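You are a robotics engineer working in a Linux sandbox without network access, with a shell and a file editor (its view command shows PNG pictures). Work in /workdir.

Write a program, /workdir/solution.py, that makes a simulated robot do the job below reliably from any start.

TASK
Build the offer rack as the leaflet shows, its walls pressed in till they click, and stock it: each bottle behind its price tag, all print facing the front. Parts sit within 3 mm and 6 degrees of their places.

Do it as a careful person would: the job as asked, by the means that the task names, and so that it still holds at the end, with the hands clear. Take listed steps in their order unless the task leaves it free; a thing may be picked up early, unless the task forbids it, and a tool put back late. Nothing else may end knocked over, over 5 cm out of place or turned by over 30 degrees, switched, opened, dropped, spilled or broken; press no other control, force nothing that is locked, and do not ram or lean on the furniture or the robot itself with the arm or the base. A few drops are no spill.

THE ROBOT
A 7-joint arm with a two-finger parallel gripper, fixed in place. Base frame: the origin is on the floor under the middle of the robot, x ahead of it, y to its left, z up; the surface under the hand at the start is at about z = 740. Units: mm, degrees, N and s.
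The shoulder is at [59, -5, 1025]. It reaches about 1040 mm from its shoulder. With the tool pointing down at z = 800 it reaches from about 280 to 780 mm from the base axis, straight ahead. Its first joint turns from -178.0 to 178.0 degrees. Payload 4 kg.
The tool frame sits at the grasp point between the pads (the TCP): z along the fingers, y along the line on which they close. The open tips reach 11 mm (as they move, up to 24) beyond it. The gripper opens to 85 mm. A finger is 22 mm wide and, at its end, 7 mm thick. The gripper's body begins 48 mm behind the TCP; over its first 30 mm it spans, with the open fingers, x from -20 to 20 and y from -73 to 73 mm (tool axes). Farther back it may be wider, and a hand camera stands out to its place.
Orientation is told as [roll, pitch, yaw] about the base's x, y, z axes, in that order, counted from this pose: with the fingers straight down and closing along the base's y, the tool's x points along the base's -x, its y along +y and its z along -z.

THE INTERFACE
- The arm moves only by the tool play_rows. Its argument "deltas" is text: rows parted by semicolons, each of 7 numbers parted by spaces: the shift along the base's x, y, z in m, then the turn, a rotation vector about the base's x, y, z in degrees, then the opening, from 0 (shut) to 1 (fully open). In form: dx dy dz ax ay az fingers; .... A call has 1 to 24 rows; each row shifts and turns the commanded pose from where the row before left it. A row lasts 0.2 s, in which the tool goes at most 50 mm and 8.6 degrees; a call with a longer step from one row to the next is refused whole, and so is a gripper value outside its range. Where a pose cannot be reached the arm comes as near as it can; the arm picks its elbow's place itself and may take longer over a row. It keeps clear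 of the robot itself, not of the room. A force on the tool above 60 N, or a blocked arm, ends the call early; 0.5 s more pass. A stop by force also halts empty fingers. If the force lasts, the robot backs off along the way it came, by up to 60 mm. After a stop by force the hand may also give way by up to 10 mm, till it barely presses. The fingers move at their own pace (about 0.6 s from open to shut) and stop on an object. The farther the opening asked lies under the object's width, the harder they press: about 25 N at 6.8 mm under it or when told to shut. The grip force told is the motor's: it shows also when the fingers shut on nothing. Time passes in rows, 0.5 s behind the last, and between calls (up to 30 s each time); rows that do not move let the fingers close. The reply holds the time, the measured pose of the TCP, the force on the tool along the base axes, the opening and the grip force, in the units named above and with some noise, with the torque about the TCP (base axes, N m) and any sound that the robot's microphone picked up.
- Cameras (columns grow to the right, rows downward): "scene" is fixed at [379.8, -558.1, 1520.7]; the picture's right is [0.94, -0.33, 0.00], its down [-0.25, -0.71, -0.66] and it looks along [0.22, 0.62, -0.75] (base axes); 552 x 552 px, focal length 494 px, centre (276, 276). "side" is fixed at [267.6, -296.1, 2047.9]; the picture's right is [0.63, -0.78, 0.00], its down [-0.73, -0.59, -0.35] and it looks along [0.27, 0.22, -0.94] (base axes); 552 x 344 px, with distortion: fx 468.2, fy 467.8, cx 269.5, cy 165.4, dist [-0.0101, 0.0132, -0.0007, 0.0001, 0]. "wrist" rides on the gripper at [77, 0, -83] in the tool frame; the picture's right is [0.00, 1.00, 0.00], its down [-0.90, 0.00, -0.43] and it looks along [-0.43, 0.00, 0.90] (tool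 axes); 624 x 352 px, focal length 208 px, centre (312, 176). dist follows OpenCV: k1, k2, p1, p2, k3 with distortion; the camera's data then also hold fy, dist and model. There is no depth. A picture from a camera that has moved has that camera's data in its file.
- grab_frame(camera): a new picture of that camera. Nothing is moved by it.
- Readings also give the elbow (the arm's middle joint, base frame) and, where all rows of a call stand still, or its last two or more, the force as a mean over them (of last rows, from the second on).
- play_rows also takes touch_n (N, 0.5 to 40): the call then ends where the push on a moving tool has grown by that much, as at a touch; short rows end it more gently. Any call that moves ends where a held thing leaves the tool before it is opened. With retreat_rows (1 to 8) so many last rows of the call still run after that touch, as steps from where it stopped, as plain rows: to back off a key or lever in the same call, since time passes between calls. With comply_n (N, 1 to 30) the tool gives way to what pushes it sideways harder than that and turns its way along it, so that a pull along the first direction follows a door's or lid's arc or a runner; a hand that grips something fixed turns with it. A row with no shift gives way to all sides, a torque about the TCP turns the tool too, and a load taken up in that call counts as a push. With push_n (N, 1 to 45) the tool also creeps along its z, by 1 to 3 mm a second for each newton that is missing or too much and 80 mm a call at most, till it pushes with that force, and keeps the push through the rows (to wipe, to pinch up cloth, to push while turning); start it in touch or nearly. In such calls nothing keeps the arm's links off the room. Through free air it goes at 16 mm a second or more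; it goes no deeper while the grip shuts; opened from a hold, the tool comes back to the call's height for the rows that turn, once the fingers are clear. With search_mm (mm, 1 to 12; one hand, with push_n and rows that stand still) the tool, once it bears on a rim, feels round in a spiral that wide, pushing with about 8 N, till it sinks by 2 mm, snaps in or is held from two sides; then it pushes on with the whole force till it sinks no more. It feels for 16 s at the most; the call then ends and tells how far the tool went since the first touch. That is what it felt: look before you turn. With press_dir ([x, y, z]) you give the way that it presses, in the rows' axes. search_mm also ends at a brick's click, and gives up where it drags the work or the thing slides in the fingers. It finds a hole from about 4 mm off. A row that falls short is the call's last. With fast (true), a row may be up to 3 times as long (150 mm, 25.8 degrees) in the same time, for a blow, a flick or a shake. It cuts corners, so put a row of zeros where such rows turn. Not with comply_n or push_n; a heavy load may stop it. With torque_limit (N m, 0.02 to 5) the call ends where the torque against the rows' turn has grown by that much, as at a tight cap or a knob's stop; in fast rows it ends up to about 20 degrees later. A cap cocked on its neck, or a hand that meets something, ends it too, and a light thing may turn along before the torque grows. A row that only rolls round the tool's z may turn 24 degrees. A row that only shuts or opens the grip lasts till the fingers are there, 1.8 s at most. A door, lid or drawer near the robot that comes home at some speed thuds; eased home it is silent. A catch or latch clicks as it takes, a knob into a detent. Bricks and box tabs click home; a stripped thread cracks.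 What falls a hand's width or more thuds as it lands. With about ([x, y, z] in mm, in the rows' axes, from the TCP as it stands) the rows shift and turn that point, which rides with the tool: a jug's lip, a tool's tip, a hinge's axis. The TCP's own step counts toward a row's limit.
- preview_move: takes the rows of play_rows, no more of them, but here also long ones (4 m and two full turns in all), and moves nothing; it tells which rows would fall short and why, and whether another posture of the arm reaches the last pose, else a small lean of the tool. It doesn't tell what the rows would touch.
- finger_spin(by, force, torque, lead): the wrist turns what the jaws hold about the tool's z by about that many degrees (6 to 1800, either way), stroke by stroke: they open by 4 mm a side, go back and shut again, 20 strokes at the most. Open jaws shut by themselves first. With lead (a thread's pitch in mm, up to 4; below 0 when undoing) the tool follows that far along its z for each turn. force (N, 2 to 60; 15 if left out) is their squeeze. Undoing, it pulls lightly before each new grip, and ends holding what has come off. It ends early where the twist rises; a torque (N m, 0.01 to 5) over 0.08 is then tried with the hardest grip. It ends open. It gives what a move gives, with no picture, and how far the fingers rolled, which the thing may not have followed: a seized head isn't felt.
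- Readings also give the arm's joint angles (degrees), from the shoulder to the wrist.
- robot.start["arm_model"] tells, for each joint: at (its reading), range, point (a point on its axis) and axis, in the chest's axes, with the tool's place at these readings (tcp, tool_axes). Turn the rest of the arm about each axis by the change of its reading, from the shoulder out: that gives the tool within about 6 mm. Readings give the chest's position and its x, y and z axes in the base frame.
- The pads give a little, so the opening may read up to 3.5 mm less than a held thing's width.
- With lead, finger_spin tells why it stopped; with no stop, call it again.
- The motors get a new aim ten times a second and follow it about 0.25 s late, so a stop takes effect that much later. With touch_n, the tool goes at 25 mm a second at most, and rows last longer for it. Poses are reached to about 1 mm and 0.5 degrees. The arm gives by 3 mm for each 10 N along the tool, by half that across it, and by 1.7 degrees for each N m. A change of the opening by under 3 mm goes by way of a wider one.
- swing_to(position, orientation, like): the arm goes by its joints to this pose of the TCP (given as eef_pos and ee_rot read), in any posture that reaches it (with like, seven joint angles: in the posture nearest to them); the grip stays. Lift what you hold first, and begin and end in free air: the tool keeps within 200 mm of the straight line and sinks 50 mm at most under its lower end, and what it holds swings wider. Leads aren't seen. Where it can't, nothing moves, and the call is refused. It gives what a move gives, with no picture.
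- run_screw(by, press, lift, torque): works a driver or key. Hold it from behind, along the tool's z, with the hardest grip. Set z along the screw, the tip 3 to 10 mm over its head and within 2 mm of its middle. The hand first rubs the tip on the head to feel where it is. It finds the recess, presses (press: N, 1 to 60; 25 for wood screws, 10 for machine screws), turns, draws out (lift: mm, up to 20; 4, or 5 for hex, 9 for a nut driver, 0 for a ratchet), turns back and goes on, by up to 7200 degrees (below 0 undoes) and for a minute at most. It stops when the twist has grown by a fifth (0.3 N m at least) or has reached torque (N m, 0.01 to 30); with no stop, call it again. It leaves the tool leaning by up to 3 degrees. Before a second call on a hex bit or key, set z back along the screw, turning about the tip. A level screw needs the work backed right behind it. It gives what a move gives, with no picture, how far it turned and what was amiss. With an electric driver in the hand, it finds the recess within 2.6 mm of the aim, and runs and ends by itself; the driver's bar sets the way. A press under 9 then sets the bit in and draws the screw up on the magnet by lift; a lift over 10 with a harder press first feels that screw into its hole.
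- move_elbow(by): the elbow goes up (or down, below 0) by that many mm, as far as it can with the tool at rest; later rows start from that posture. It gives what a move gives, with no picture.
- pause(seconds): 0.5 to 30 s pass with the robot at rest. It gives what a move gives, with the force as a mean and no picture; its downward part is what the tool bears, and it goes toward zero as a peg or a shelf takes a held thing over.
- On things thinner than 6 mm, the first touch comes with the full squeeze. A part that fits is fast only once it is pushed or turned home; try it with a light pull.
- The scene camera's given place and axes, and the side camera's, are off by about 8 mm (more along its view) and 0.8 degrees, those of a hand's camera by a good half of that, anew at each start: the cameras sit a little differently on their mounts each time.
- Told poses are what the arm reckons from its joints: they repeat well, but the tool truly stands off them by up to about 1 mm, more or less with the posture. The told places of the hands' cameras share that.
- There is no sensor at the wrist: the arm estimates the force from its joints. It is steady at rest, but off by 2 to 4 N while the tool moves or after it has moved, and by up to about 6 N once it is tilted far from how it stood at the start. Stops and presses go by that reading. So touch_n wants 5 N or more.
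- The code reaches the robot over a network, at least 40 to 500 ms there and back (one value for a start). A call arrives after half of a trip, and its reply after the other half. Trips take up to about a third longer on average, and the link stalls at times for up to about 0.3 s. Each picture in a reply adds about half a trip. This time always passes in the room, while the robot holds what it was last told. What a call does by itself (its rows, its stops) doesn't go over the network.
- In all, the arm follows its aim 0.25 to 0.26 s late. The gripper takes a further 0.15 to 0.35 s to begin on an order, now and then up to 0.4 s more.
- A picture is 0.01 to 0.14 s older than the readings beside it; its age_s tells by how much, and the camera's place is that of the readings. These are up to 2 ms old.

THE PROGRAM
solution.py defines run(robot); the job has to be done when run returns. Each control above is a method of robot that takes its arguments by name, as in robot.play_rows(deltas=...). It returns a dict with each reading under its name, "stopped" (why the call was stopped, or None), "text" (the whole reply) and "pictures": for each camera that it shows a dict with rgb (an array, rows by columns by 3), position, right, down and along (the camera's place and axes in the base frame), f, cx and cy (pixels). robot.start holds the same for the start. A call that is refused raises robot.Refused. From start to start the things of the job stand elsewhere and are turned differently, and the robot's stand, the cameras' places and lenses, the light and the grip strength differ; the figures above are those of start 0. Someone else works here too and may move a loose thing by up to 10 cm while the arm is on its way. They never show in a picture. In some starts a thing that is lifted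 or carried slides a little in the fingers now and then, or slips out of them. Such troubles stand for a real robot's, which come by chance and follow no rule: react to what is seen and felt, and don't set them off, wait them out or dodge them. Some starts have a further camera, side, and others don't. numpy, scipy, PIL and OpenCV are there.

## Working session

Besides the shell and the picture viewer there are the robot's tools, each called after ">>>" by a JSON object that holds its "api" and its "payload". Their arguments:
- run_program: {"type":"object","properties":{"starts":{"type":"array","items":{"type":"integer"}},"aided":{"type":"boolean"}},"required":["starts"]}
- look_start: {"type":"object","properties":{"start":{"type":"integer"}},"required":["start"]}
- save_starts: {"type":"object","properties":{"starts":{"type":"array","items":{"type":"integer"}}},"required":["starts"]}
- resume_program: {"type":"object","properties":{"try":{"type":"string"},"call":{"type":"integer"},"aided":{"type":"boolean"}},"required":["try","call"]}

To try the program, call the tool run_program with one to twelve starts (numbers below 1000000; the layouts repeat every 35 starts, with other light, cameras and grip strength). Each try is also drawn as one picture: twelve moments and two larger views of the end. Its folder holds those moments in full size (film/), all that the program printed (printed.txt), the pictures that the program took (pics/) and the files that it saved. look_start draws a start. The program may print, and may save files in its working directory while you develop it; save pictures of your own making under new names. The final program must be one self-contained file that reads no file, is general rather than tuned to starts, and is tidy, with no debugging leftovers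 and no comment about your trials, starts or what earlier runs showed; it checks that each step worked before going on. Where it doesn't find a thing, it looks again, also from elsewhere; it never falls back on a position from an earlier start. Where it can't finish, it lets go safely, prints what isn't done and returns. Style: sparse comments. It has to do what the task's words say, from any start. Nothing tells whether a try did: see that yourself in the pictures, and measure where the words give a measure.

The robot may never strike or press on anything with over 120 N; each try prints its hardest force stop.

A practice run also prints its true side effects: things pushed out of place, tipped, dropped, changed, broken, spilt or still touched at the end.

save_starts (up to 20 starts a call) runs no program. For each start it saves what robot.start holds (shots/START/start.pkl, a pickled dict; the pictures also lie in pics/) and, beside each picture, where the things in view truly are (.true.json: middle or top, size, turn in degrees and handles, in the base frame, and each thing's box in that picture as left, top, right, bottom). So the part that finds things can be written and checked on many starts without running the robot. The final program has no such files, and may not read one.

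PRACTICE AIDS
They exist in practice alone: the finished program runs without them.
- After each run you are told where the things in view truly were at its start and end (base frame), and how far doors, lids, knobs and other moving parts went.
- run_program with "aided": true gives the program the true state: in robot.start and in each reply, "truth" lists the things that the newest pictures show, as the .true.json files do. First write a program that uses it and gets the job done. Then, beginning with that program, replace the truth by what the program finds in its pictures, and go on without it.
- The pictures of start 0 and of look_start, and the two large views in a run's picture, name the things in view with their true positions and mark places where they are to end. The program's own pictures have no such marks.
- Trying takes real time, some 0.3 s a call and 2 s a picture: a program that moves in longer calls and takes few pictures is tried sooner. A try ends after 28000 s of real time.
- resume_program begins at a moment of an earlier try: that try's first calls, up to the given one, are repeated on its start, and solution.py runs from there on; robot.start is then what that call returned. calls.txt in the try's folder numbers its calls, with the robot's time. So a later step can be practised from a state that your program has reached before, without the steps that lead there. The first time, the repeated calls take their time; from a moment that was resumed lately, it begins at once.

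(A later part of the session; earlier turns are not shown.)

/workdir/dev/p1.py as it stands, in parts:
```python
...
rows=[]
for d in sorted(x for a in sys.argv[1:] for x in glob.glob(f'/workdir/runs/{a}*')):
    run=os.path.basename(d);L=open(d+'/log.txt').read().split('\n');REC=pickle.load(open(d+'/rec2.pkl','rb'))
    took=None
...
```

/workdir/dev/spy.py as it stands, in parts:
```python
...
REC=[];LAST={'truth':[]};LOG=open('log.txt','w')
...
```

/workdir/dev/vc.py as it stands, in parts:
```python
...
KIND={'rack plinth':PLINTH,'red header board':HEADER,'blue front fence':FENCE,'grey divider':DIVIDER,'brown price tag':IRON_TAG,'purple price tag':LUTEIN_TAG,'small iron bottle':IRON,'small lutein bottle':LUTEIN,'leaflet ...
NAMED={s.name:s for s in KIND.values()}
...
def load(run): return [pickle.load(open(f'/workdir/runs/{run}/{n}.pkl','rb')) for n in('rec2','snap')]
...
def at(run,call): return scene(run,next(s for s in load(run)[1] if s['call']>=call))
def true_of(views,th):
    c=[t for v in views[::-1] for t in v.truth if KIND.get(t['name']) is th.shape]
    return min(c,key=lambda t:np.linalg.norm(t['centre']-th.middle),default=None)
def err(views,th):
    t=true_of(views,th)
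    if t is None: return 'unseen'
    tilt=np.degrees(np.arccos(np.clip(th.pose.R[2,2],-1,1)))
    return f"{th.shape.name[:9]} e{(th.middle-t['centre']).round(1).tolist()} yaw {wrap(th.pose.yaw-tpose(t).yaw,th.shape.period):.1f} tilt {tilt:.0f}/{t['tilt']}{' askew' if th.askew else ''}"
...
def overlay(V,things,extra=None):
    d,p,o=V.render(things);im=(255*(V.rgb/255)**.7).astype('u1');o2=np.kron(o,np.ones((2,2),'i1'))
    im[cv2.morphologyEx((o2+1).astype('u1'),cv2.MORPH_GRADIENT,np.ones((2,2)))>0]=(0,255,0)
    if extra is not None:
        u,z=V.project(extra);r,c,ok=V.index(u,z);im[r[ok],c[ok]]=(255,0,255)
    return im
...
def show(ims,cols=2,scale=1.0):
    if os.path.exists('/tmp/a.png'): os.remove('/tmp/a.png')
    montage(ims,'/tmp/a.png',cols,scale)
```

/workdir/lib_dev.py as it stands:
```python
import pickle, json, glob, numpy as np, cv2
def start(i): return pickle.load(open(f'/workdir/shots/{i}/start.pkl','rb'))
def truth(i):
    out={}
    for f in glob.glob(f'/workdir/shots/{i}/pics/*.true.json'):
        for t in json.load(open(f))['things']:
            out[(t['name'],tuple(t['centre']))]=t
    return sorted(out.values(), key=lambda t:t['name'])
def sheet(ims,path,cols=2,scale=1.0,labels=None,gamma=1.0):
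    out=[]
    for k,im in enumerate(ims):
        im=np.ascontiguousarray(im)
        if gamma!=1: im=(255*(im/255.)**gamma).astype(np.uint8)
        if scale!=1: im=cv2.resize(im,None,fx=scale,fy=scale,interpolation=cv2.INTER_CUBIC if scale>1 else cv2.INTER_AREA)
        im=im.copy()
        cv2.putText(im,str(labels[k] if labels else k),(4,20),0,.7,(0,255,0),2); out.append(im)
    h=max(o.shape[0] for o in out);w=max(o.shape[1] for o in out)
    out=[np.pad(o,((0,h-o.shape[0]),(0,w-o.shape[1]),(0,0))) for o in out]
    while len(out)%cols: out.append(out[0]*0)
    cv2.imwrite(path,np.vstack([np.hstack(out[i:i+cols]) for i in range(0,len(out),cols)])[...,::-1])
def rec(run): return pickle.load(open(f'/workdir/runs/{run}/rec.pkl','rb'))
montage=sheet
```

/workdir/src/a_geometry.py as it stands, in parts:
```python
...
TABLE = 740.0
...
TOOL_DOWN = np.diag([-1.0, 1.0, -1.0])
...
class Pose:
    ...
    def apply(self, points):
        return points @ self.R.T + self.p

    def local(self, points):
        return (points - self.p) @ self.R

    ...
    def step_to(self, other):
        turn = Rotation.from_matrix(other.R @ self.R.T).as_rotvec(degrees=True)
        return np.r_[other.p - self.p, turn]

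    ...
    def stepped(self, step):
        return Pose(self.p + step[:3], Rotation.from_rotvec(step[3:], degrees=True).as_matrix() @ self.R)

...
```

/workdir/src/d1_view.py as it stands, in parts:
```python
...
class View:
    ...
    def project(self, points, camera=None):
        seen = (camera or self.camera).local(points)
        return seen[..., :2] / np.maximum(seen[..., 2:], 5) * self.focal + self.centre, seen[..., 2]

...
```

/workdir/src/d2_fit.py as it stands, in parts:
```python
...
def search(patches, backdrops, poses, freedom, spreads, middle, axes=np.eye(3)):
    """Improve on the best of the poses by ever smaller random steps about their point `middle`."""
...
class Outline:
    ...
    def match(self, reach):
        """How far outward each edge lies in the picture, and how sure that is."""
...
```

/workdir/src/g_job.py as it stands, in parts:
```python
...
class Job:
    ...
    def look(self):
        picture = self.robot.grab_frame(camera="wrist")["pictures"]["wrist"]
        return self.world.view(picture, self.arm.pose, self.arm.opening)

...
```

```bash
cd /workdir && sed -n 188,204p runs/018_start163/log.txt | cut -c1-200; echo; sed -n 249,262p runs/018_start163/log.txt | cut -c1-200; echo; sed -n 773,790p runs/018_start163/log.txt | cut -c1-200; echo; sed -n 832,848p runs/018_start163/log.txt | cut -c1-200; echo; sed -n 874,890p runs/018_start140/log.txt | cut -c1-200;  echo; sed -n 931,948p runs/018_start140/log.txt | cut -c1-200
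```

```text
125 t297.2 grip<take  [342.9, -188.7, 902.1] [10.0, -15.2, 129.7] F[-1.7, -0.4, 0.0] g24.0/0.1 q[-28, 27, 3, 103, 3, 68, -20]  
126 t301.5 swing<travel<travel<take  [536.3, 343.1, 891.0] [-5.1, -0.1, -138.7] F[-1.4, -0.2, 0.7] g24.0/0.0 q[33, 46, 0, 67, -5, 68, 10]  
127 t302.7 follow<go<travel<travel  [536.6, 342.7, 815.1] [-5.1, -0.1, -138.7] F[-0.3, -0.4, 1.1] g24.0/0.0 q[32, 51, -1, 72, -5, 59, 11]  
128 PIC
# confirm 3 divider at [521, 307, 745] e[8.6, -42.1, 0.6] yaw 0.9 tilt 95/95
129 t303.7 follow<go<take  [535.9, 343.2, 814.9] [-5.1, -0.1, -138.2] F[-0.7, -1.6, 1.2] g24.0/0.2 q[33, 51, -1, 72, -5, 59, 11]  
130 t305.7 follow<approach<take {'touch_n': 5} [534.7, 345.6, 788.3] [-5.1, -0.1, -138.2] F[-0.1, 0.1, 0.2] g24.0/0.0 q[33, 53, -1, 73, -5, 56, 11]  
131 t307.4 follow<approach<take {'touch_n': 5} [533.2, 346.5, 767.4] [-5.1, -0.2, -138.2] F[-1.5, -0.6, -0.3] g24.0/0.1 q[33, 55, -1, 73, -5, 53, 12]  
132 t308.4 grip<take  [533.7, 346.7, 768.6] [-5.1, -0.2, -138.2] F[-1.4, -0.8, 0.4] g17.2/0.0 q[33, 54, -1, 73, -5, 53, 12]  
133 t309.6 grip<take  [533.7, 346.8, 768.6] [-5.1, -0.2, -138.2] F[-1.2, -1.1, 0.5] g0.0/32.5 q[33, 54, -1, 73, -5, 53, 12]  
134 t310.9 grip<take  [533.7, 346.8, 768.6] [-5.1, -0.2, -138.2] F[-1.2, -1.1, 0.4] g24.0/0.1 q[33, 54, -1, 73, -5, 53, 12]  
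135 t312.4 follow<withdraw<take  [535.8, 343.4, 810.5] [-5.1, -0.2, -138.2] F[-0.8, -0.5, 0.2] g24.0/0.0 q[32, 51, -1, 72, -5, 58, 11]  
# MISHAP in take the fingers missed the divider
# MISHAP in take the fingers missed the divider
# MISHAP in advance the fingers missed the divider
136 t313.4 follow<withdraw<recover  [535.9, 343.4, 835.0] [-5.1, -0.1, -138.2] F[-0.4, 0.1, 0.2] g24.0/0.1 q[32, 49, -1, 71, -5, 61, 11]  
137 t315.6 follow<go<travel<travel  [535.4, 344.1, 948.1] [-5.1, -0.2, -138.2] F[-0.3, -0.7, 0.2] g24.0/0.1 q[32, 43, -1, 61, -4, 77, 9]  

165 t385.1 grip<take  [431.7, -6.9, 889.9] [-3.8, -17.7, 176.0] F[-0.7, -1.0, 1.7] g23.6/0.0 q[-5, 32, 0, 97, -4, 69, 2]  
166 t386.6 follow<go<travel<travel  [431.7, -6.9, 1004.6] [-3.7, -17.6, 176.0] F[-0.2, -0.5, 0.5] g23.6/0.1 q[-4, 24, 0, 87, -4, 87, 0]  
167 t389.6 swing<travel<travel<take  [519.9, 432.1, 1003.5] [-5.1, -0.2, -139.8] F[-0.7, -1.1, 0.0] g23.6/0.0 q[40, 49, -1, 39, -4, 92, -1]  
168 t391.4 follow<go<travel<travel  [520.2, 431.4, 814.1] [-5.0, 0.0, -139.7] F[-1.2, -1.0, 1.1] g23.6/0.1 q[41, 56, 0, 60, -6, 64, 2]  
169 PIC
# confirm 3 divider at [504, 396, 745] e[0.6, 0.6, 0.6] yaw 0.5 tilt 95/95
170 t392.3 follow<go<take  [520.0, 431.4, 814.0] [-5.0, 0.0, -139.7] F[-1.1, -2.2, 0.9] g23.6/0.0 q[41, 56, 0, 60, -6, 64, 2]  
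171 t394.3 follow<approach<take {'touch_n': 5} [518.8, 433.9, 787.2] [-5.0, 0.0, -139.7] F[-1.2, -0.6, -0.4] g23.6/0.1 q[41, 58, 0, 61, -6, 61, 2]  
172 t396.2 follow<approach<take {'touch_n': 5} [517.5, 434.9, 772.3] [-4.9, 0.0, -139.7] F[-1.6, -0.6, 1.5] g23.6/0.0 q[41, 59, 0, 62, -6, 59, 2]  stopped in row 6: touch; the commanded pose now lies 
173 t397.4 grip<take  [517.5, 434.9, 772.3] [-4.9, 0.0, -139.7] F[-0.3, -0.6, 0.8] g16.8/0.1 q[41, 59, 0, 62, -6, 59, 2]  
174 t398.6 grip<take  [517.6, 435.0, 772.7] [-4.9, 0.0, -139.7] F[-0.9, -0.8, 2.3] g10.0/40.6 q[41, 59, 0, 62, -6, 59, 2]  
# took divider lean 90 cost 0.0 gap 24 foot True tipped False
175 t399.9 follow<withdraw<perform<advance  [516.8, 434.8, 814.6] [-4.9, 0.0, -139.7] F[-0.5, -1.0, 0.8] g10.0/40.2 q[41, 56, 0, 60, -5, 64, 2]  
176 t408.5 follow<travel<travel<stand<perform  [595.5, 226.7, 856.1] [17.4, -12.9, 103.8] F[-0.7, -0.2, 1.5] g10.0/41.0 q[22, 61, 19, 47, -28, 94, -81]  

570 t1224.0 grip<take  [392.2, 106.3, 880.1] [0.2, 0.0, -130.9] F[-1.9, -1.1, -0.3] g23.6/0.0 q[17, 19, -1, 119, 1, 42, 31]  
571 t1225.4 follow<go<travel<travel  [392.2, 106.4, 956.3] [0.2, 0.0, -130.9] F[-0.8, -1.6, -0.7] g23.6/0.0 q[16, 12, -2, 111, 1, 57, 31]  
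572 t1229.1 swing<travel<travel<take  [528.9, -93.1, 966.3] [-4.8, 0.1, 139.1] F[-0.4, -0.8, -1.1] g23.6/0.1 q[-14, 25, 1, 89, -5, 63, -24]  
573 t1230.8 follow<go<travel<travel  [528.6, -92.9, 813.8] [-4.8, 0.1, 139.1] F[-0.8, -1.1, -0.6] g23.6/0.0 q[-14, 38, 0, 101, -7, 39, -21]  
574 PIC
# confirm 3 divider at [545, -129, 745] e[-0.4, 0.0, 0.6] yaw -0.0 tilt 95/95
575 t1231.7 follow<go<take  [528.8, -92.9, 814.6] [-4.8, 0.1, 139.1] F[-0.6, -0.8, -0.4] g23.6/0.1 q[-14, 38, 0, 101, -7, 39, -21]  
576 t1233.7 follow<approach<take {'touch_n': 5} [530.4, -91.2, 788.0] [-4.8, 0.1, 139.1] F[0.0, -1.4, -0.5] g23.6/0.1 q[-14, 40, 0, 102, -7, 36, -21]  
577 t1235.8 follow<approach<take {'touch_n': 5} [531.2, -88.7, 771.0] [-4.8, 0.1, 139.1] F[-1.2, -0.6, -0.9] g23.6/0.1 q[-14, 42, 0, 102, -8, 34, -21]  stopped in row 6: touch; the commanded pose now 
578 t1237.0 grip<take  [531.2, -88.7, 771.0] [-4.8, 0.1, 139.1] F[-0.1, -0.3, -1.3] g16.8/0.0 q[-14, 42, 0, 102, -8, 33, -21]  
579 t1238.1 grip<take  [531.2, -88.7, 771.0] [-4.8, 0.1, 139.1] F[-0.4, -0.4, -1.2] g0.0/32.3 q[-14, 42, 0, 102, -8, 33, -21]  
580 t1239.5 grip<take  [531.2, -88.7, 771.0] [-4.8, 0.1, 139.1] F[0.5, -0.7, -1.1] g24.0/0.1 q[-14, 42, 0, 102, -8, 33, -21]  
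581 t1240.6 follow<withdraw<take  [528.9, -92.1, 812.6] [-4.8, 0.1, 139.1] F[0.0, -1.5, 0.1] g24.0/0.0 q[-14, 38, 0, 101, -7, 39, -21]  
# MISHAP in take the fingers missed the divider
# MISHAP in take the fingers missed the divider
# MISHAP in advance the fingers missed the divider
582 t1241.6 follow<withdraw<recover  [528.5, -92.2, 838.0] [-4.8, 0.2, 139.1] F[0.0, -1.0, -1.4] g24.0/0.1 q[-14, 35, 1, 100, -7, 43, -22]  
583 t1242.7 follow<go<travel<travel  [528.2, -91.9, 875.5] [-4.8, 0.1, 139.1] F[-0.4, -0.9, -1.0] g24.0/0.0 q[-13, 32, 1, 98, -6, 49, -22]  

608 t1297.8 grip<take  [391.8, 105.3, 880.3] [0.0, 0.1, -130.3] F[-0.8, -1.0, 0.0] g24.0/0.0 q[17, 19, 0, 119, 0, 42, 32]  
609 t1299.1 follow<go<travel<travel  [391.5, 105.7, 956.3] [0.0, 0.2, -130.3] F[0.2, -0.2, -0.7] g24.0/0.0 q[17, 12, -1, 112, 0, 57, 32]  
610 t1303.4 swing<travel<travel<take  [528.4, -93.2, 966.2] [-4.9, 0.0, 139.6] F[-0.1, -1.1, -0.7] g24.0/0.1 q[-13, 25, 2, 89, -6, 63, -23]  
611 t1305.0 follow<go<travel<travel  [527.9, -92.6, 813.6] [-4.8, -0.1, 139.6] F[-1.4, -0.6, 0.6] g24.0/0.1 q[-14, 38, 0, 101, -6, 40, -21]  
612 PIC
# confirm 3 divider at [545, -130, 745] e[1.1, 0.1, 0.6] yaw -0.4 tilt 95/95
613 t1305.9 follow<go<take  [528.9, -92.9, 814.7] [-4.9, 0.0, 139.6] F[-0.6, -0.4, 0.4] g24.0/0.0 q[-14, 38, 0, 101, -6, 40, -21]  
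614 t1307.9 follow<approach<take {'touch_n': 5} [530.8, -91.5, 787.9] [-4.9, 0.0, 139.6] F[0.2, -0.5, -0.2] g24.0/0.0 q[-14, 41, 0, 101, -7, 36, -21]  
615 t1309.9 follow<approach<take {'touch_n': 5} [531.1, -90.0, 770.9] [-4.8, 0.0, 139.6] F[-0.4, -0.6, 0.2] g24.0/0.0 q[-14, 42, -1, 102, -7, 34, -21]  stopped in row 6: touch; the commanded pose now 
616 t1310.9 grip<take  [531.1, -90.0, 770.9] [-4.8, 0.0, 139.6] F[0.2, -1.1, -0.8] g17.2/0.2 q[-14, 42, -1, 102, -7, 34, -21]  
617 t1312.0 grip<take  [531.0, -90.0, 770.9] [-4.8, 0.0, 139.6] F[0.4, -0.9, -0.6] g0.0/31.7 q[-14, 42, -1, 102, -7, 34, -21]  
618 t1313.4 grip<take  [531.0, -90.0, 770.9] [-4.8, 0.0, 139.6] F[0.3, -0.7, -0.5] g24.0/0.1 q[-14, 42, -1, 102, -7, 34, -21]  
619 t1314.5 follow<withdraw<take  [528.3, -93.5, 812.5] [-4.8, 0.0, 139.5] F[-0.2, -1.2, 0.1] g24.0/0.0 q[-14, 38, 0, 101, -7, 39, -21]  
# MISHAP in take the fingers missed the divider
# MISHAP in take the fingers missed the divider
# MISHAP in advance the fingers missed the divider
620 t1315.6 follow<withdraw<recover  [528.0, -93.3, 837.7] [-4.8, 0.0, 139.6] F[-0.4, -0.7, 0.0] g24.0/0.0 q[-14, 35, 0, 100, -6, 43, -22]  

606 t1446.6 grip<take  [691.0, -142.7, 879.8] [0.0, -0.1, 159.4] F[-0.7, 0.3, -3.6] g24.1/0.1 q[-12, 55, 1, 50, -1, 76, -7]  
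607 t1448.1 follow<go<travel<travel  [690.7, -142.8, 956.0] [0.0, -0.1, 159.4] F[1.1, 0.6, -2.4] g24.1/0.0 q[-12, 52, 1, 41, -1, 87, -7]  
608 t1454.4 swing<travel<travel<take  [604.0, 137.4, 966.1] [-4.9, 0.0, -65.6] F[1.3, -0.6, -1.9] g24.1/0.1 q[15, 42, 1, 60, 0, 83, 100]  
609 t1456.1 follow<go<travel<travel  [604.0, 136.8, 814.7] [-5.0, 0.0, -65.7] F[1.4, -0.7, -2.8] g24.1/0.0 q[14, 50, 0, 73, 1, 62, 99]  
610 PIC
# confirm 3 divider at [632, 116, 745] e[-2.0, 4.8, 0.6] yaw -2.3 tilt 95/95
611 t1457.6 follow<go<take  [601.2, 142.1, 814.5] [-4.9, 0.0, -65.2] F[1.7, -0.9, -2.3] g24.1/0.0 q[15, 50, 0, 73, 1, 62, 99]  
612 t1459.7 follow<approach<take {'touch_n': 5} [599.3, 140.9, 787.8] [-5.0, 0.0, -65.2] F[1.1, -0.4, -0.6] g24.1/0.1 q[15, 52, 1, 75, 0, 58, 100]  
613 t1461.7 follow<approach<take {'touch_n': 5} [599.0, 139.8, 770.8] [-4.7, 0.0, -65.2] F[-0.9, 0.2, 2.5] g24.1/0.1 q[15, 53, 0, 76, 0, 56, 100]  
614 t1463.0 grip<take  [599.1, 140.1, 770.9] [-4.4, -0.1, -65.2] F[-1.6, -0.6, 2.8] g16.6/0.1 q[15, 53, 0, 76, 1, 55, 100]  
615 t1464.4 grip<take  [598.6, 139.4, 770.1] [-5.0, -0.2, -65.2] F[-1.1, 0.8, 1.4] g0.0/29.1 q[15, 53, 1, 75, 1, 56, 100]  
616 t1465.7 grip<take  [599.9, 139.4, 770.9] [-4.7, -0.3, -65.2] F[-0.6, 1.2, 2.5] g24.1/0.1 q[15, 53, 1, 76, 1, 56, 100]  
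617 t1467.1 follow<withdraw<take  [601.3, 141.4, 809.4] [-5.0, -0.2, -65.1] F[0.4, -0.7, -2.9] g24.1/0.1 q[15, 50, 0, 73, 1, 61, 99]  
# MISHAP in take the fingers missed the divider
# MISHAP in take the fingers missed the divider
# MISHAP in advance the fingers missed the divider
618 t1468.2 follow<withdraw<recover  [601.6, 141.0, 834.9] [-5.0, -0.2, -65.1] F[0.8, -0.4, -2.0] g24.1/0.1 q[15, 48, 0, 72, 1, 64, 99]  

645 t1537.1 grip<take  [682.9, 58.3, 880.3] [0.1, 0.0, -154.8] F[1.6, 0.4, -2.1] g24.1/0.0 q[5, 51, -1, 57, 1, 72, 19]  
646 t1538.3 follow<go<travel<travel  [682.5, 58.5, 917.6] [0.1, 0.0, -154.8] F[0.6, 0.9, -2.1] g24.1/0.0 q[5, 49, -1, 54, 1, 77, 19]  
647 t1544.2 swing<travel<travel<take  [605.1, 137.8, 928.3] [4.9, 0.1, 115.6] F[0.7, -0.4, -1.3] g24.1/0.1 q[14, 43, 0, 64, 1, 77, -80]  
648 t1545.4 follow<go<travel<travel  [605.4, 137.4, 890.6] [4.9, 0.1, 115.6] F[1.7, 1.1, -1.2] g24.1/0.0 q[14, 45, 0, 68, 1, 72, -79]  
649 t1546.7 follow<go<travel<travel  [605.1, 137.6, 814.5] [5.0, 0.1, 115.6] F[0.2, 0.2, -1.3] g24.1/0.0 q[15, 50, 0, 72, 1, 62, -79]  
650 PIC
# confirm 3 divider at [635, 112, 745] e[-0.3, -0.4, 0.6] yaw -0.3 tilt 95/95
651 t1548.2 follow<go<take  [602.6, 135.3, 814.2] [4.9, 0.1, 117.6] F[-0.2, -0.9, -1.2] g24.1/0.1 q[14, 50, 0, 73, 1, 61, -78]  
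652 t1550.3 follow<approach<take {'touch_n': 5} [600.6, 134.9, 787.5] [5.0, 0.1, 117.6] F[-0.3, 0.9, -1.2] g24.1/0.0 q[15, 52, 0, 75, 1, 58, -78]  
653 t1552.3 follow<approach<take {'touch_n': 5} [600.5, 133.8, 770.8] [4.6, 0.1, 117.6] F[0.8, 0.5, 3.6] g24.1/0.1 q[14, 53, 0, 76, 1, 56, -78]  
654 t1553.6 grip<take  [600.7, 133.9, 770.9] [4.7, -0.1, 117.6] F[0.5, 0.4, 3.4] g16.6/0.0 q[14, 53, 0, 76, 1, 56, -77]  
655 t1555.1 grip<take  [600.1, 133.2, 769.7] [5.0, 0.1, 117.6] F[0.8, 0.6, 2.0] g0.0/29.5 q[14, 53, 0, 76, 1, 56, -78]  
656 t1556.9 grip<take  [600.4, 133.1, 771.1] [5.0, 0.0, 117.7] F[0.0, 0.7, 1.3] g24.1/0.2 q[14, 53, 0, 76, 1, 56, -77]  
657 t1558.2 follow<withdraw<take  [602.8, 134.7, 809.9] [5.1, 0.0, 117.7] F[0.9, 1.0, -2.3] g24.1/0.1 q[15, 50, 0, 73, 1, 61, -77]  
# MISHAP in take the fingers missed the divider
# MISHAP in take the fingers missed the divider
# MISHAP in advance the fingers missed the divider
658 t1559.4 follow<withdraw<recover  [603.4, 135.1, 834.6] [5.1, 0.0, 117.7] F[-0.5, 0.0, -2.5] g24.1/0.0 q[15, 49, 0, 72, 1, 64, -77]  
```

```bash
cd /workdir && cat > /tmp/v.py <<'E'
exec(open('/workdir/dev/vc.py').read())
ims=[]
def crop(v,th,things,r=70):
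    u=v.project(th.middle)[0].round().astype(int)
    out=[]
    for im in (overlay(v,[]),overlay(v,things)):
        im=np.pad(im,((r,r),(r,r),(0,0)));out.append(cv2.resize(im[max(u[1],0):max(u[1],0)+2*r,max(u[0],0):max(u[0],0)+2*r],(280,280),interpolation=cv2.INTER_CUBIC))
    return np.vstack(out)
for run,call in (('018_start163',613),('018_start140',651)):
    w,views,th,held=at(run,call);print(len(views),err(views,th),true_of(views,th))
    ims+=[crop(v,th,w.things) for v in views]
show(ims,6,1)
E
python3 /tmp/v.py
```

```text
3 divider e[0.5, 0.8, 0.6] yaw -0.3 tilt 95/95 {'name': 'grey divider', 'centre': [544.0, -130.0, 744.0], 'size': [12.0, 105.0, 56.0], 'yaw': -130.0, 'tilt': 95, 'foot_top_z': [736.0, 753.0]}
3 divider e[0.8, 0.3, 0.6] yaw -2.7 tilt 95/95 {'name': 'grey divider', 'centre': [635.0, 112.0, 744.0], 'size': [12.0, 105.0, 56.0], 'yaw': 28.0, 'tilt': 95, 'foot_top_z': [736.0, 753.0]}
```

View /tmp/a.png

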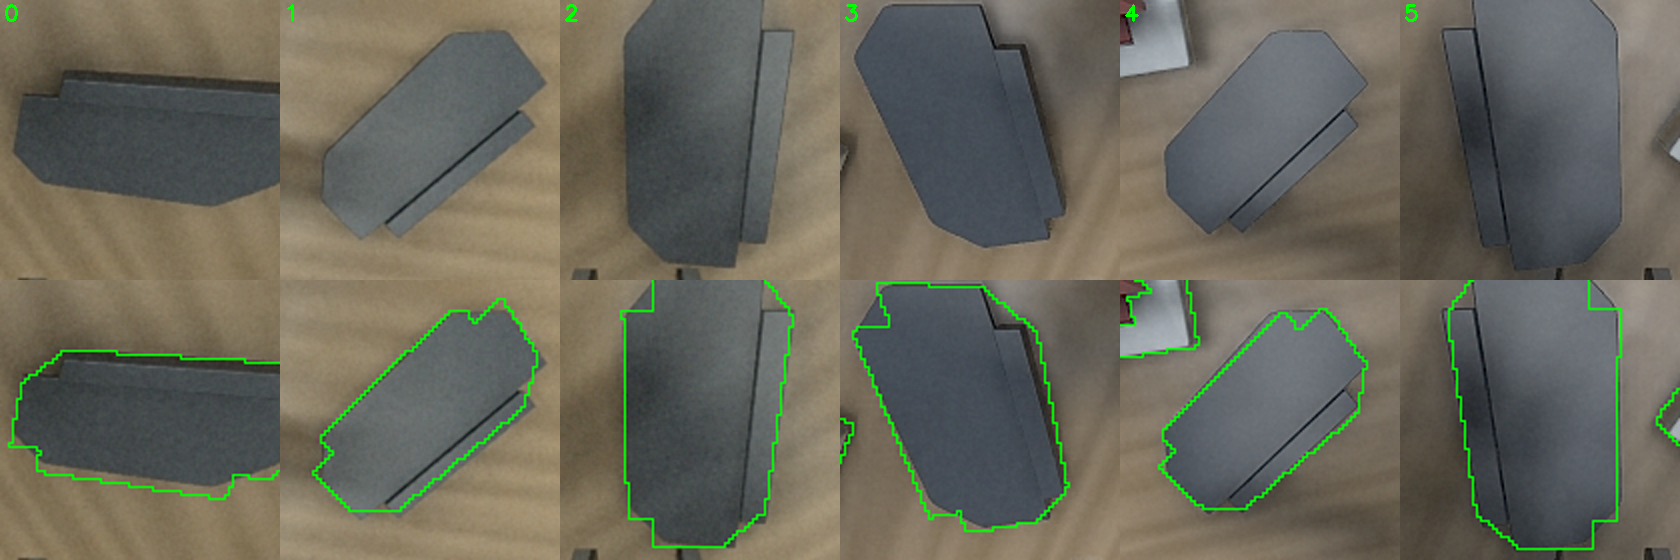

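```bash
cd /workdir && sed -n 164,187p runs/018_start167/log.txt | grep -v PIC | cut -c1-170 | head -12; sed -n 187,206p runs/018_start167/log.txt | cut -c1-170; sed -n 222,232p runs/018_start167/log.txt | cut -c1-170;  sed -n 247,258p runs/018_start167/log.txt | cut -c1-170; sed -n 273,292p runs/018_start167/log.txt | cut -c1-170; echo; sed -n 455,464p runs/018_start142/log.txt | cut -c1-170; sed -n 520,530p runs/018_start142/log.txt | cut -c1-170; python3 - <<'E'
exec(open('/workdir/dev/vc.py').read())
for run in('018_start167','018_start142'):
    w,v,_,_=at(run,30);print(w.table.shape.outline.tolist())
E
```

```text
115 t318.8 grip<take  [343.0, 386.1, 787.4] [0.1, -8.2, -170.2] F[-1.6, 0.7, -0.7] g11.2/0.1 q[50, 45, -1, 92, -6, 50, -37]  
116 t320.3 grip<take  [343.0, 386.1, 787.3] [0.1, -8.2, -170.2] F[-1.4, 0.2, -0.3] g4.1/36.8 q[50, 45, -1, 92, -6, 50, -37]  
# took divider lean 8 cost 0.0 gap 22 foot False tipped False
117 t321.9 follow<withdraw<perform<advance  [342.9, 386.5, 829.9] [0.1, -8.1, -170.2] F[0.0, 2.3, -0.3] g4.1/37.0 q[50, 41, -1, 90, -5, 55, -37]  
118 t329.7 follow<travel<travel<carry_to<perform  [338.2, 321.9, 887.8] [7.5, -0.6, 109.8] F[-2.0, 1.6, -0.9] g4.1/36.7 q[61, 31, 22, 98, -16, 60, -102]  
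# DROP divider play_rows row 19 of 25 hold lean 8 from [329.0, 327.0, 839.0]
119 t335.3 follow<travel<travel<carry_to<perform  [335.6, 239.6, 941.9] [2.6, -2.4, 82.5] F[-1.6, 0.5, 1.0] g0.0/32.7 q[62, 16, 31, 111, -14, 57, -122] thud, thud, thud 
# MISHAP in advance the divider slipped out of the fingers
120 t336.5 follow<withdraw<recover  [335.6, 239.9, 966.5] [2.6, -2.4, 82.6] F[1.4, -0.3, -0.2] g0.0/32.4 q[63, 14, 31, 108, -12, 61, -124]  
121 t351.3 swing<travel<travel<views_from<survey  [430.3, 131.9, 1060.4] [0.2, 0.0, -11.2] F[-1.3, -1.3, 0.0] g0.0/32.4 q[17, 12, -3, 90, 0, 78, 149]  
122 t353.1 grip<views_from<survey<recover  [430.3, 131.9, 1060.4] [0.2, 0.0, -11.2] F[-1.2, -1.3, 0.0] g85.3/0.1 q[17, 12, -3, 90, 0, 78, 149]  
124 t356.2 swing<travel<travel<views_from<survey  [301.2, 334.8, 1060.4] [0.0, 0.1, 20.1] F[-0.7, 0.1, 0.8] g85.3/0.0 q[52, 15, -3, 87, 1, 79, 145]  
# found 6 missing [] 
#   plinth at [396, 180, 751] e[-0.1, 0.5, 0.0] yaw 0.2 tilt 0/0 
#   leaflet unseen 
#   leaflet unseen 
#   lutein bottle at [556, 26, 782] e[0.0, 0.5, 0.5] yaw -0.9 tilt 0/0 
#   lutein bottle at [481, -66, 782] e[-0.1, 1.5, 0.5] yaw 0.4 tilt 0/0 
#   iron bottle at [572, -56, 782] e[0.1, 0.3, 0.5] yaw 0.7 tilt 0/0 
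#   iron bottle at [391, 22, 782] e[0.3, 1.0, 0.5] yaw -0.7 tilt 0/0 
#   divider at [490, 453, 768] e[1.0, 1.1, 0.0] yaw -1.1 tilt 0/0 
#   divider at [495, -558, 768] e[95.5, -742.6, -12.0] yaw -77.0 tilt 0/0 
#   lutein price tag at [314, -18, 758] e[-0.3, 1.3, 0.0] yaw 0.4 tilt 0/0 
#   iron price tag at [410, -60, 758] e[0.6, 1.4, 0.0] yaw -0.7 tilt 0/0
134 t390.3 swing<travel<travel<views_from<examine  [376.8, -591.9, 971.2] [0.2, 0.0, 118.1] F[-1.6, -0.9, -1.5] g85.3/0.2 q[-61, 59, 3, 25, -2, 97, 1]  
135 t391.9 follow<go<travel<travel  [376.9, -591.9, 857.6] [0.2, 0.0, 118.1] F[0.1, -1.2, 1.7] g85.3/0.0 q[-62, 60, 0, 42, 0, 78, 0]  
136 PIC
137 t401.0 swing<travel<travel<views_from<examine  [541.4, -446.4, 860.2] [0.0, -8.0, -16.8] F[-1.5, -1.0, -0.1] g85.3/0.0 q[-44, 51, 0, 61, -5, 60, -150]  
138 PIC
# MISHAP in confirm the divider is not where it was
# MISHAP in examine the divider is not where it was
# MISHAP in advance the divider is not where it was
# found 7 missing [] 
#   plinth at [396, 180, 751] e[0.1, 0.5, 0.0] yaw 0.2 tilt 0/0 
#   leaflet unseen 
#   leaflet unseen 
#   lutein bottle at [556, 25, 782] e[0.1, 0.4, 0.5] yaw -1.1 tilt 0/0 
#   lutein bottle at [481, -66, 782] e[0.1, 1.5, 0.5] yaw 0.2 tilt 0/0 
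#   iron bottle at [572, -56, 782] e[0.4, 0.3, 0.5] yaw 0.5 tilt 0/0 
#   iron bottle at [391, 22, 782] e[0.4, 1.3, 0.5] yaw 4.0 tilt 0/0 
#   divider at [490, 453, 768] e[1.1, 0.9, 0.0] yaw -1.1 tilt 0/0 
#   divider at [493, -559, 768] e[94.3, -744.2, -12.0] yaw -72.1 tilt 0/0 
#   lutein price tag at [314, -18, 758] e[-0.1, 1.4, 0.0] yaw 0.7 tilt 0/0 
163 t475.1 grip<take  [500.8, 446.0, 787.6] [0.1, -7.9, 146.5] F[0.3, -1.7, 0.2] g11.2/0.0 q[42, 59, 1, 59, -10, 64, -70]  
164 t476.5 grip<take  [500.8, 446.0, 787.6] [0.1, -7.9, 146.5] F[0.0, -1.9, 0.0] g4.1/36.9 q[42, 59, 1, 59, -10, 64, -70]  
# took divider lean 8 cost 0.0 gap 22 foot False tipped False
165 t478.1 follow<withdraw<perform<advance  [500.1, 445.4, 829.5] [0.1, -7.9, 146.5] F[-1.8, 0.9, 0.2] g4.1/36.8 q[42, 56, 2, 58, -10, 69, -71]  
166 t486.2 follow<travel<travel<carry_to<perform  [412.2, 420.3, 834.0] [4.5, -3.0, 107.6] F[-1.3, 2.2, -0.6] g4.1/36.1 q[54, 46, 12, 79, -16, 59, -109]  
167 t491.9 follow<travel<travel<carry_to<perform  [324.4, 362.2, 833.9] [1.8, -2.0, 90.8] F[-1.7, 1.6, 0.1] g4.1/36.0 q[64, 34, 18, 104, -18, 44, -125]  
168 t497.5 follow<travel<travel<carry_to<perform  [312.7, 242.6, 830.7] [-0.2, -6.2, 68.5] F[-1.5, 0.0, -0.9] g4.1/36.4 q[58, 24, 21, 128, -26, 26, -127]  
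169 t499.8 follow<travel<travel<carry_to<perform  [315.1, 204.9, 836.6] [0.0, -7.7, 61.7] F[-1.6, 0.8, -2.0] g0.0/29.9 q[53, 20, 22, 133, -29, 24, -125]  stopped in row 8
# MISHAP in advance the divider slipped out of the fingers
170 t501.0 follow<withdraw<recover  [315.4, 204.5, 861.1] [0.2, -7.4, 62.0] F[-0.3, -0.8, -1.3] g0.0/30.3 q[57, 17, 26, 131, -23, 30, -130]  
171 t502.5 follow<go<travel<travel  [315.3, 204.3, 937.2] [0.1, -7.5, 62.1] F[-3.5, -1.7, 0.5] g0.0/29.7 q[64, 6, 31, 124, -10, 45, -144]  
172 t518.2 swing<travel<travel<views_from<survey  [430.3, 131.8, 1059.7] [0.1, -0.1, -11.2] F[-0.1, 0.0, -0.3] g0.0/29.8 q[18, 12, -2, 91, 0, 78, 149]  
# found 6 missing [] 
#   plinth at [396, 180, 751] e[-0.1, 0.6, 0.0] yaw 0.2 tilt 0/0 
#   leaflet unseen 
#   leaflet unseen 
#   lutein bottle at [556, 25, 782] e[0.1, 0.4, 0.5] yaw -0.9 tilt 0/0 
#   lutein bottle at [481, -66, 782] e[-0.1, 1.3, 0.5] yaw 1.0 tilt 0/0 
#   iron bottle at [572, -56, 782] e[0.1, 0.1, 0.5] yaw 0.6 tilt 0/0 
#   iron bottle at [391, 22, 782] e[0.3, 0.8, 0.5] yaw 5.4 tilt 0/0 
#   divider at [326, 235, 768] e[-0.0, 1.4, -0.0] yaw 0.4 tilt 0/0 
#   divider at [495, -559, 768] e[95.8, -743.7, -12.0] yaw -74.4 tilt 0/0 
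#   lutein price tag at [314, -18, 758] e[-0.4, 1.3, 0.0] yaw 0.4 tilt 0/0 
#   iron price tag at [409, -59, 758] e[0.1, 1.8, 0.0] yaw -0.1 tilt 0/0
185 t558.7 swing<travel<travel<views_from<examine  [379.0, -598.6, 971.8] [0.1, 0.0, 120.7] F[-0.1, -0.9, 0.0] g85.3/0.0 q[-62, 61, 2, 19, -2, 100, 3]  
186 t560.5 follow<go<travel<travel  [379.5, -598.6, 858.7] [0.1, 0.0, 120.7] F[-1.4, 0.4, 0.2] g85.3/0.0 q[-61, 61, 2, 39, -2, 79, 3]  
187 PIC
188 t566.2 swing<travel<travel<views_from<examine  [412.6, -468.4, 857.6] [0.1, -0.1, -149.7] F[-1.0, -0.2, -1.4] g85.3/0.1 q[-53, 47, -1, 71, 1, 62, 83]  
189 PIC
# MISHAP in confirm the divider is not where it was
# MISHAP in examine the divider is not where it was
# MISHAP in advance the divider is not where it was

295 t701.5 grip<take  [341.8, 450.4, 771.7] [-4.6, 0.0, 169.5] F[0.1, -3.2, 0.3] g17.6/0.7 q[56, 46, -2, 93, -1, 37, -66]  
296 t702.8 grip<take  [342.8, 451.2, 772.3] [-4.7, 0.1, 169.5] F[1.0, -2.4, 0.7] g10.0/19.7 q[56, 46, -1, 93, -1, 37, -66]  
# took divider lean 90 cost 0.0 gap 24 foot True tipped False
297 t704.3 follow<withdraw<perform<advance  [342.2, 450.5, 813.1] [-5.0, 0.0, 169.5] F[1.7, -2.1, -0.7] g10.0/20.0 q[56, 42, -2, 92, -1, 42, -66]  
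298 t713.2 follow<travel<travel<stand<perform  [236.7, 269.3, 828.7] [23.9, -24.8, 120.8] F[2.6, -1.5, -0.4] g10.0/19.8 q[31, 38, -4, 112, -26, 57, -69]  
# DROP divider play_rows row 18 of 24 hold lean 90 from [243.0, 248.0, 791.0]
299 t718.8 follow<travel<travel<stand<perform  [225.6, 250.7, 828.6] [63.2, -29.6, 54.2] F[3.1, -2.9, -1.5] g0.0/15.6 q[2, 56, -4, 124, -53, 65, -60] thud 
# MISHAP in advance the divider slipped out of the fingers
300 t719.9 follow<withdraw<recover  [224.7, 250.9, 854.2] [63.0, -29.7, 54.3] F[1.0, -2.3, -4.3] g0.0/15.4 q[3, 51, -4, 125, -52, 67, -63]  
301 t721.3 follow<go<travel<travel  [225.2, 250.6, 930.7] [62.8, -29.6, 54.4] F[0.7, -1.5, -2.8] g0.0/15.3 q[3, 38, -3, 125, -50, 75, -73]  
338 t837.2 grip<take  [541.0, 535.6, 772.4] [-4.7, -0.1, 170.4] F[1.6, -2.1, 1.3] g17.6/0.1 q[47, 70, 0, 36, -3, 70, -56]  
339 t839.0 grip<take  [541.0, 535.5, 772.7] [-4.7, 0.0, 170.4] F[1.6, -2.2, 0.7] g10.0/20.1 q[47, 70, 0, 36, -3, 70, -56]  
# took divider lean 90 cost 0.0 gap 24 foot True tipped False
340 t840.5 follow<withdraw<perform<advance  [540.7, 535.9, 813.9] [-4.7, 0.0, 170.4] F[1.4, -1.9, -2.3] g10.0/19.7 q[47, 68, 0, 33, -3, 75, -56]  
341 t848.5 follow<travel<travel<stand<perform  [482.0, 372.9, 998.0] [14.0, -21.6, 127.1] F[2.2, -2.3, -1.3] g10.0/19.2 q[30, 51, -2, 42, -18, 104, -84]  
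342 t854.2 follow<travel<travel<stand<perform  [531.5, 225.5, 879.3] [51.4, -35.0, 69.0] F[2.0, -0.6, -0.9] g10.0/19.9 q[2, 66, -3, 53, -40, 103, -91]  
343 t859.8 follow<travel<travel<stand<perform  [431.7, 165.2, 990.1] [84.5, -18.8, 3.5] F[0.8, -1.3, -4.1] g10.0/20.2 q[-22, 46, -1, 115, -67, 91, -89]  
344 t864.3 follow<travel<travel<stand<perform  [459.9, 83.5, 859.6] [89.9, -0.4, -29.8] F[-1.9, -0.3, -3.6] g10.0/20.1 q[-36, 71, 2, 126, -83, 90, -73]  
345 t865.5 follow<approach<stand<perform {'touch_n': 5} [459.6, 84.1, 851.4] [90.0, -0.4, -29.7] F[-1.9, -0.6, -3.7] g10.0/19.8 q[-36, 72, 2, 125, -83, 89, -72]  
346 t867.9 follow<approach<stand<perform {'touch_n': 5} [459.9, 84.3, 829.9] [90.3, -0.6, -29.7] F[-0.6, -1.8, -1.3] g10.0/19.7 q[-36, 76, 1, 123, -83, 89, -71]  stopped 
347 t869.2 grip<let_go<stand<perform  [459.8, 84.3, 829.9] [89.8, -0.3, -29.7] F[1.0, -2.2, -2.6] g23.2/0.0 q[-36, 76, 2, 123, -84, 89, -71]  
[[620.0, 598.0], [254.0, 592.0], [260.0, -650.0], [722.0, -650.0], [914.0, -404.0], [992.0, -272.0], [992.0, 454.0], [944.0, 586.0]]
[[356.0, 742.0], [350.0, 730.0], [356.0, -650.0], [824.0, -650.0], [1070.0, -224.0], [1088.0, -20.0], [1082.0, 160.0], [986.0, 742.0]]
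```

```bash
cd /workdir && cat > dev/p2.py <<'E'
"""How far dropped parts travel, by the height of the fall."""
exec(open('/workdir/dev/vc.py').read())
import glob,re
rows=[]
for d in sorted(x for a in sys.argv[1:] for x in glob.glob(f'/workdir/runs/{a}*')):
    if not os.path.exists(d+'/rec2.pkl'): continue
    run=os.path.basename(d);L=open(d+'/log.txt').read().split('\n');REC=pickle.load(open(d+'/rec2.pkl','rb'))
    def tool(k):
        while 'eef_pos' not in REC[k][1]: k-=1
        r=REC[k][1];return Pose(np.array(r['eef_pos']),Rotation.from_euler('xyz',r['ee_rot'],degrees=True).as_matrix()@TOOL_DOWN)
    def seen(ks,shape):
        return list({tuple(t['centre']):t for k in ks if 0<k<len(REC) and REC[k][0]=='grab_frame' for t in REC[k][1].get('truth',[]) if KIND.get(t['name']) is shape}.values())
    for i,l in enumerate(L):
        if l.startswith('# took'): k0=int(L[i-1].split()[0])
        m=re.match(r'# MISHAP in advance the (.*) slipped',l)
        if m:
            shape=NAMED[m[1]];k=int(L[i-1].split()[0]) if L[i-1][0]!='#' else None
            if k is None: continue
            pre=seen(range(k0-8,k0),shape);a=tool(k0)
            if not pre: continue
            t0=min(pre,key=lambda t:np.linalg.norm(t['centre']-a.p));loc=a.local(np.array(t0['centre']))
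            at_=tool(k);dm=re.search(r'row (\d+) of (\d+)',L[i-2]) if 'DROP' in L[i-2] else None
            if dm: b=tool(k-1);at_=b.stepped(b.step_to(at_)*min(1,(int(dm[1])+2)/min(24,int(dm[2]))))
            c=at_.apply(loc);known=[t['centre'] for t in seen(range(k0-400,k0),shape) if t is not t0 and np.linalg.norm(np.subtract(t['centre'],t0['centre']))>5]
            post=[t for t in seen(range(k,k+22),shape) if all(np.linalg.norm(np.subtract(t['centre'],o))>4 for o in known)]
            t1=min(post,key=lambda t:np.linalg.norm((t['centre']-c)[:2]),default=None)
            h=c[2]-shape.height/2-TABLE
            rows.append((shape.name,round(h),round(np.linalg.norm((t1['centre']-c)[:2])) if t1 else -1,t1 and t1['tilt'],t1 and t1['centre'][2]-740,'S' if dm else 'N',round(at_.lean),run))
for r in sorted(rows,key=lambda r:('bottle' in r[0],r[1])): print(*r,sep=' | ')
E
python3 dev/p2.py 013 014 015 016 017 018 | awk -F' \\| ' '{printf "%s h%s d%s t%s z%s %s;  ", substr($1,1,6),$2,$3,$4,$5,$6; if(NR%4==0) print ""}'
```

```text
header h-56 d1 t90 z22.0 S;  lutein h14 d0 t0 z18.0 S;  front  h14 d3 t0 z22.0 S;  divide h18 d1 t0 z28.0 S;  
divide h18 d1 t0 z28.0 S;  front  h18 d2 t0 z22.0 S;  front  h18 d1 t0 z22.0 S;  front  h18 d1 t0 z22.0 S;  
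iron p h21 d1 t0 z18.0 S;  front  h21 d21 t98 z4.0 S;  iron p h21 d1 t0 z18.0 S;  lutein h21 d1 t0 z18.0 S;  
divide h21 d1 t0 z28.0 S;  header h23 d1 t0 z94.0 S;  divide h23 d1 t0 z28.0 S;  iron p h23 d32 t100 z5.0 S;  
divide h23 d1 t0 z28.0 S;  front  h24 d0 t0 z22.0 S;  front  h38 d42 t98 z4.0 N;  lutein h40 d39 t100 z5.0 N;  
divide h42 d33 t95 z4.0 N;  divide h42 d1 t0 z28.0 N;  lutein h42 d7 t0 z18.0 N;  iron p h42 d3 t0 z18.0 N;  
divide h42 d58 t95 z4.0 N;  divide h42 d1 t0 z28.0 N;  iron p h42 d67 t100 z5.0 N;  divide h42 d35 t0 z28.0 S;  
front  h43 d0 t0 z22.0 N;  divide h43 d27 t0 z28.0 N;  divide h44 d73 t95 z4.0 S;  divide h44 d56 t95 z4.0 S;  
front  h45 d19 t0 z22.0 S;  lutein h45 d34 t0 z18.0 N;  divide h45 d10 t0 z28.0 N;  front  h46 d80 t0 z22.0 S;  
divide h46 d2 t0 z28.0 S;  divide h47 d50 t95 z4.0 S;  divide h47 d125 t95 z-736.0 S;  divide h47 d39 t95 z4.0 N;  
iron p h48 d32 t100 z5.0 S;  divide h49 d33 t95 z4.0 S;  divide h49 d37 t95 z4.0 S;  divide h49 d63 t95 z4.0 S;  
divide h49 d18 t0 z28.0 N;  divide h50 d49 t95 z4.0 N;  lutein h50 d30 t0 z18.0 S;  header h50 d104 t90 z24.0 S;  
divide h50 d60 t95 z4.0 N;  divide h51 d55 t95 z4.0 N;  front  h51 d21 t0 z22.0 S;  iron p h56 d32 t100 z5.0 S;  
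front  h63 d22 t92 z20.0 S;  front  h63 d75 t98 z4.0 S;  divide h63 d11 t95 z4.0 N;  front  h65 d2 t0 z44.0 S;  
front  h69 d20 t0 z22.0 S;  divide h83 d15 t60 z48.0 S;  divide h89 d57 t95 z4.0 S;  divide h91 d76 t95 z4.0 S;  
header h103 d3 t0 z179.0 S;  front  h106 d3 t0 z107.0 S;  divide h107 d89 t95 z4.0 S;  divide h108 d9 t0 z28.0 S;  
divide h112 d75 t95 z4.0 S;  divide h113 d108 t95 z4.0 N;  front  h117 d74 t89 z14.0 N;  divide h147 d706 t95 z-736.0 S;  
divide h149 d5 t0 z28.0 S;  header h156 d174 t92 z21.0 S;  header h156 d2 t77 z32.0 N;  divide h156 d25 t0 z28.0 S;  
front  h156 d65 t61 z16.0 S;  iron p h156 d84 t0 z18.0 S;  header h156 d129 t93 z7.0 S;  header h156 d117 t106 z27.0 S;  
divide h157 d61 t0 z28.0 S;  iron p h157 d87 t100 z5.0 S;  iron p h232 d623 t0 z-722.0 S;  divide h271 d106 t95 z4.0 S;  
divide h279 d109 t62 z18.0 N;  divide h284 d23 t95 z4.0 N;  iron b h14 d1 t0 z42.0 S;  iron b h17 d62 t90 z25.0 S;  
iron b h18 d71 t90 z25.0 S;  lutein h20 d67 t90 z25.0 S;  lutein h20 d61 t90 z25.0 S;  lutein h41 d274 t90 z25.0 N;  
iron b h41 d70 t90 z25.0 N;  lutein h41 d17 t0 z42.0 N;  iron b h41 d140 t90 z25.0 N;  lutein h41 d71 t90 z25.0 S;  
lutein h45 d101 t90 z25.0 N;  iron b h45 d87 t89 z24.0 S;  lutein h45 d36 t0 z42.0 S;  iron b h46 d28 t0 z42.0 N;  
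iron b h80 d56 t90 z25.0 S;  iron b h116 d7 t0 z65.0 S;  lutein h121 d48 t90 z25.0 N;  iron b h154 d97 t90 z25.0 S;  
lutein h155 d39 t0 z149.0 S;  lutein h156 d132 t90 z25.0 S;  iron b h214 d206 t90 z25.0 S;  iron b h269 d87 t90 z25.0 S;  
```

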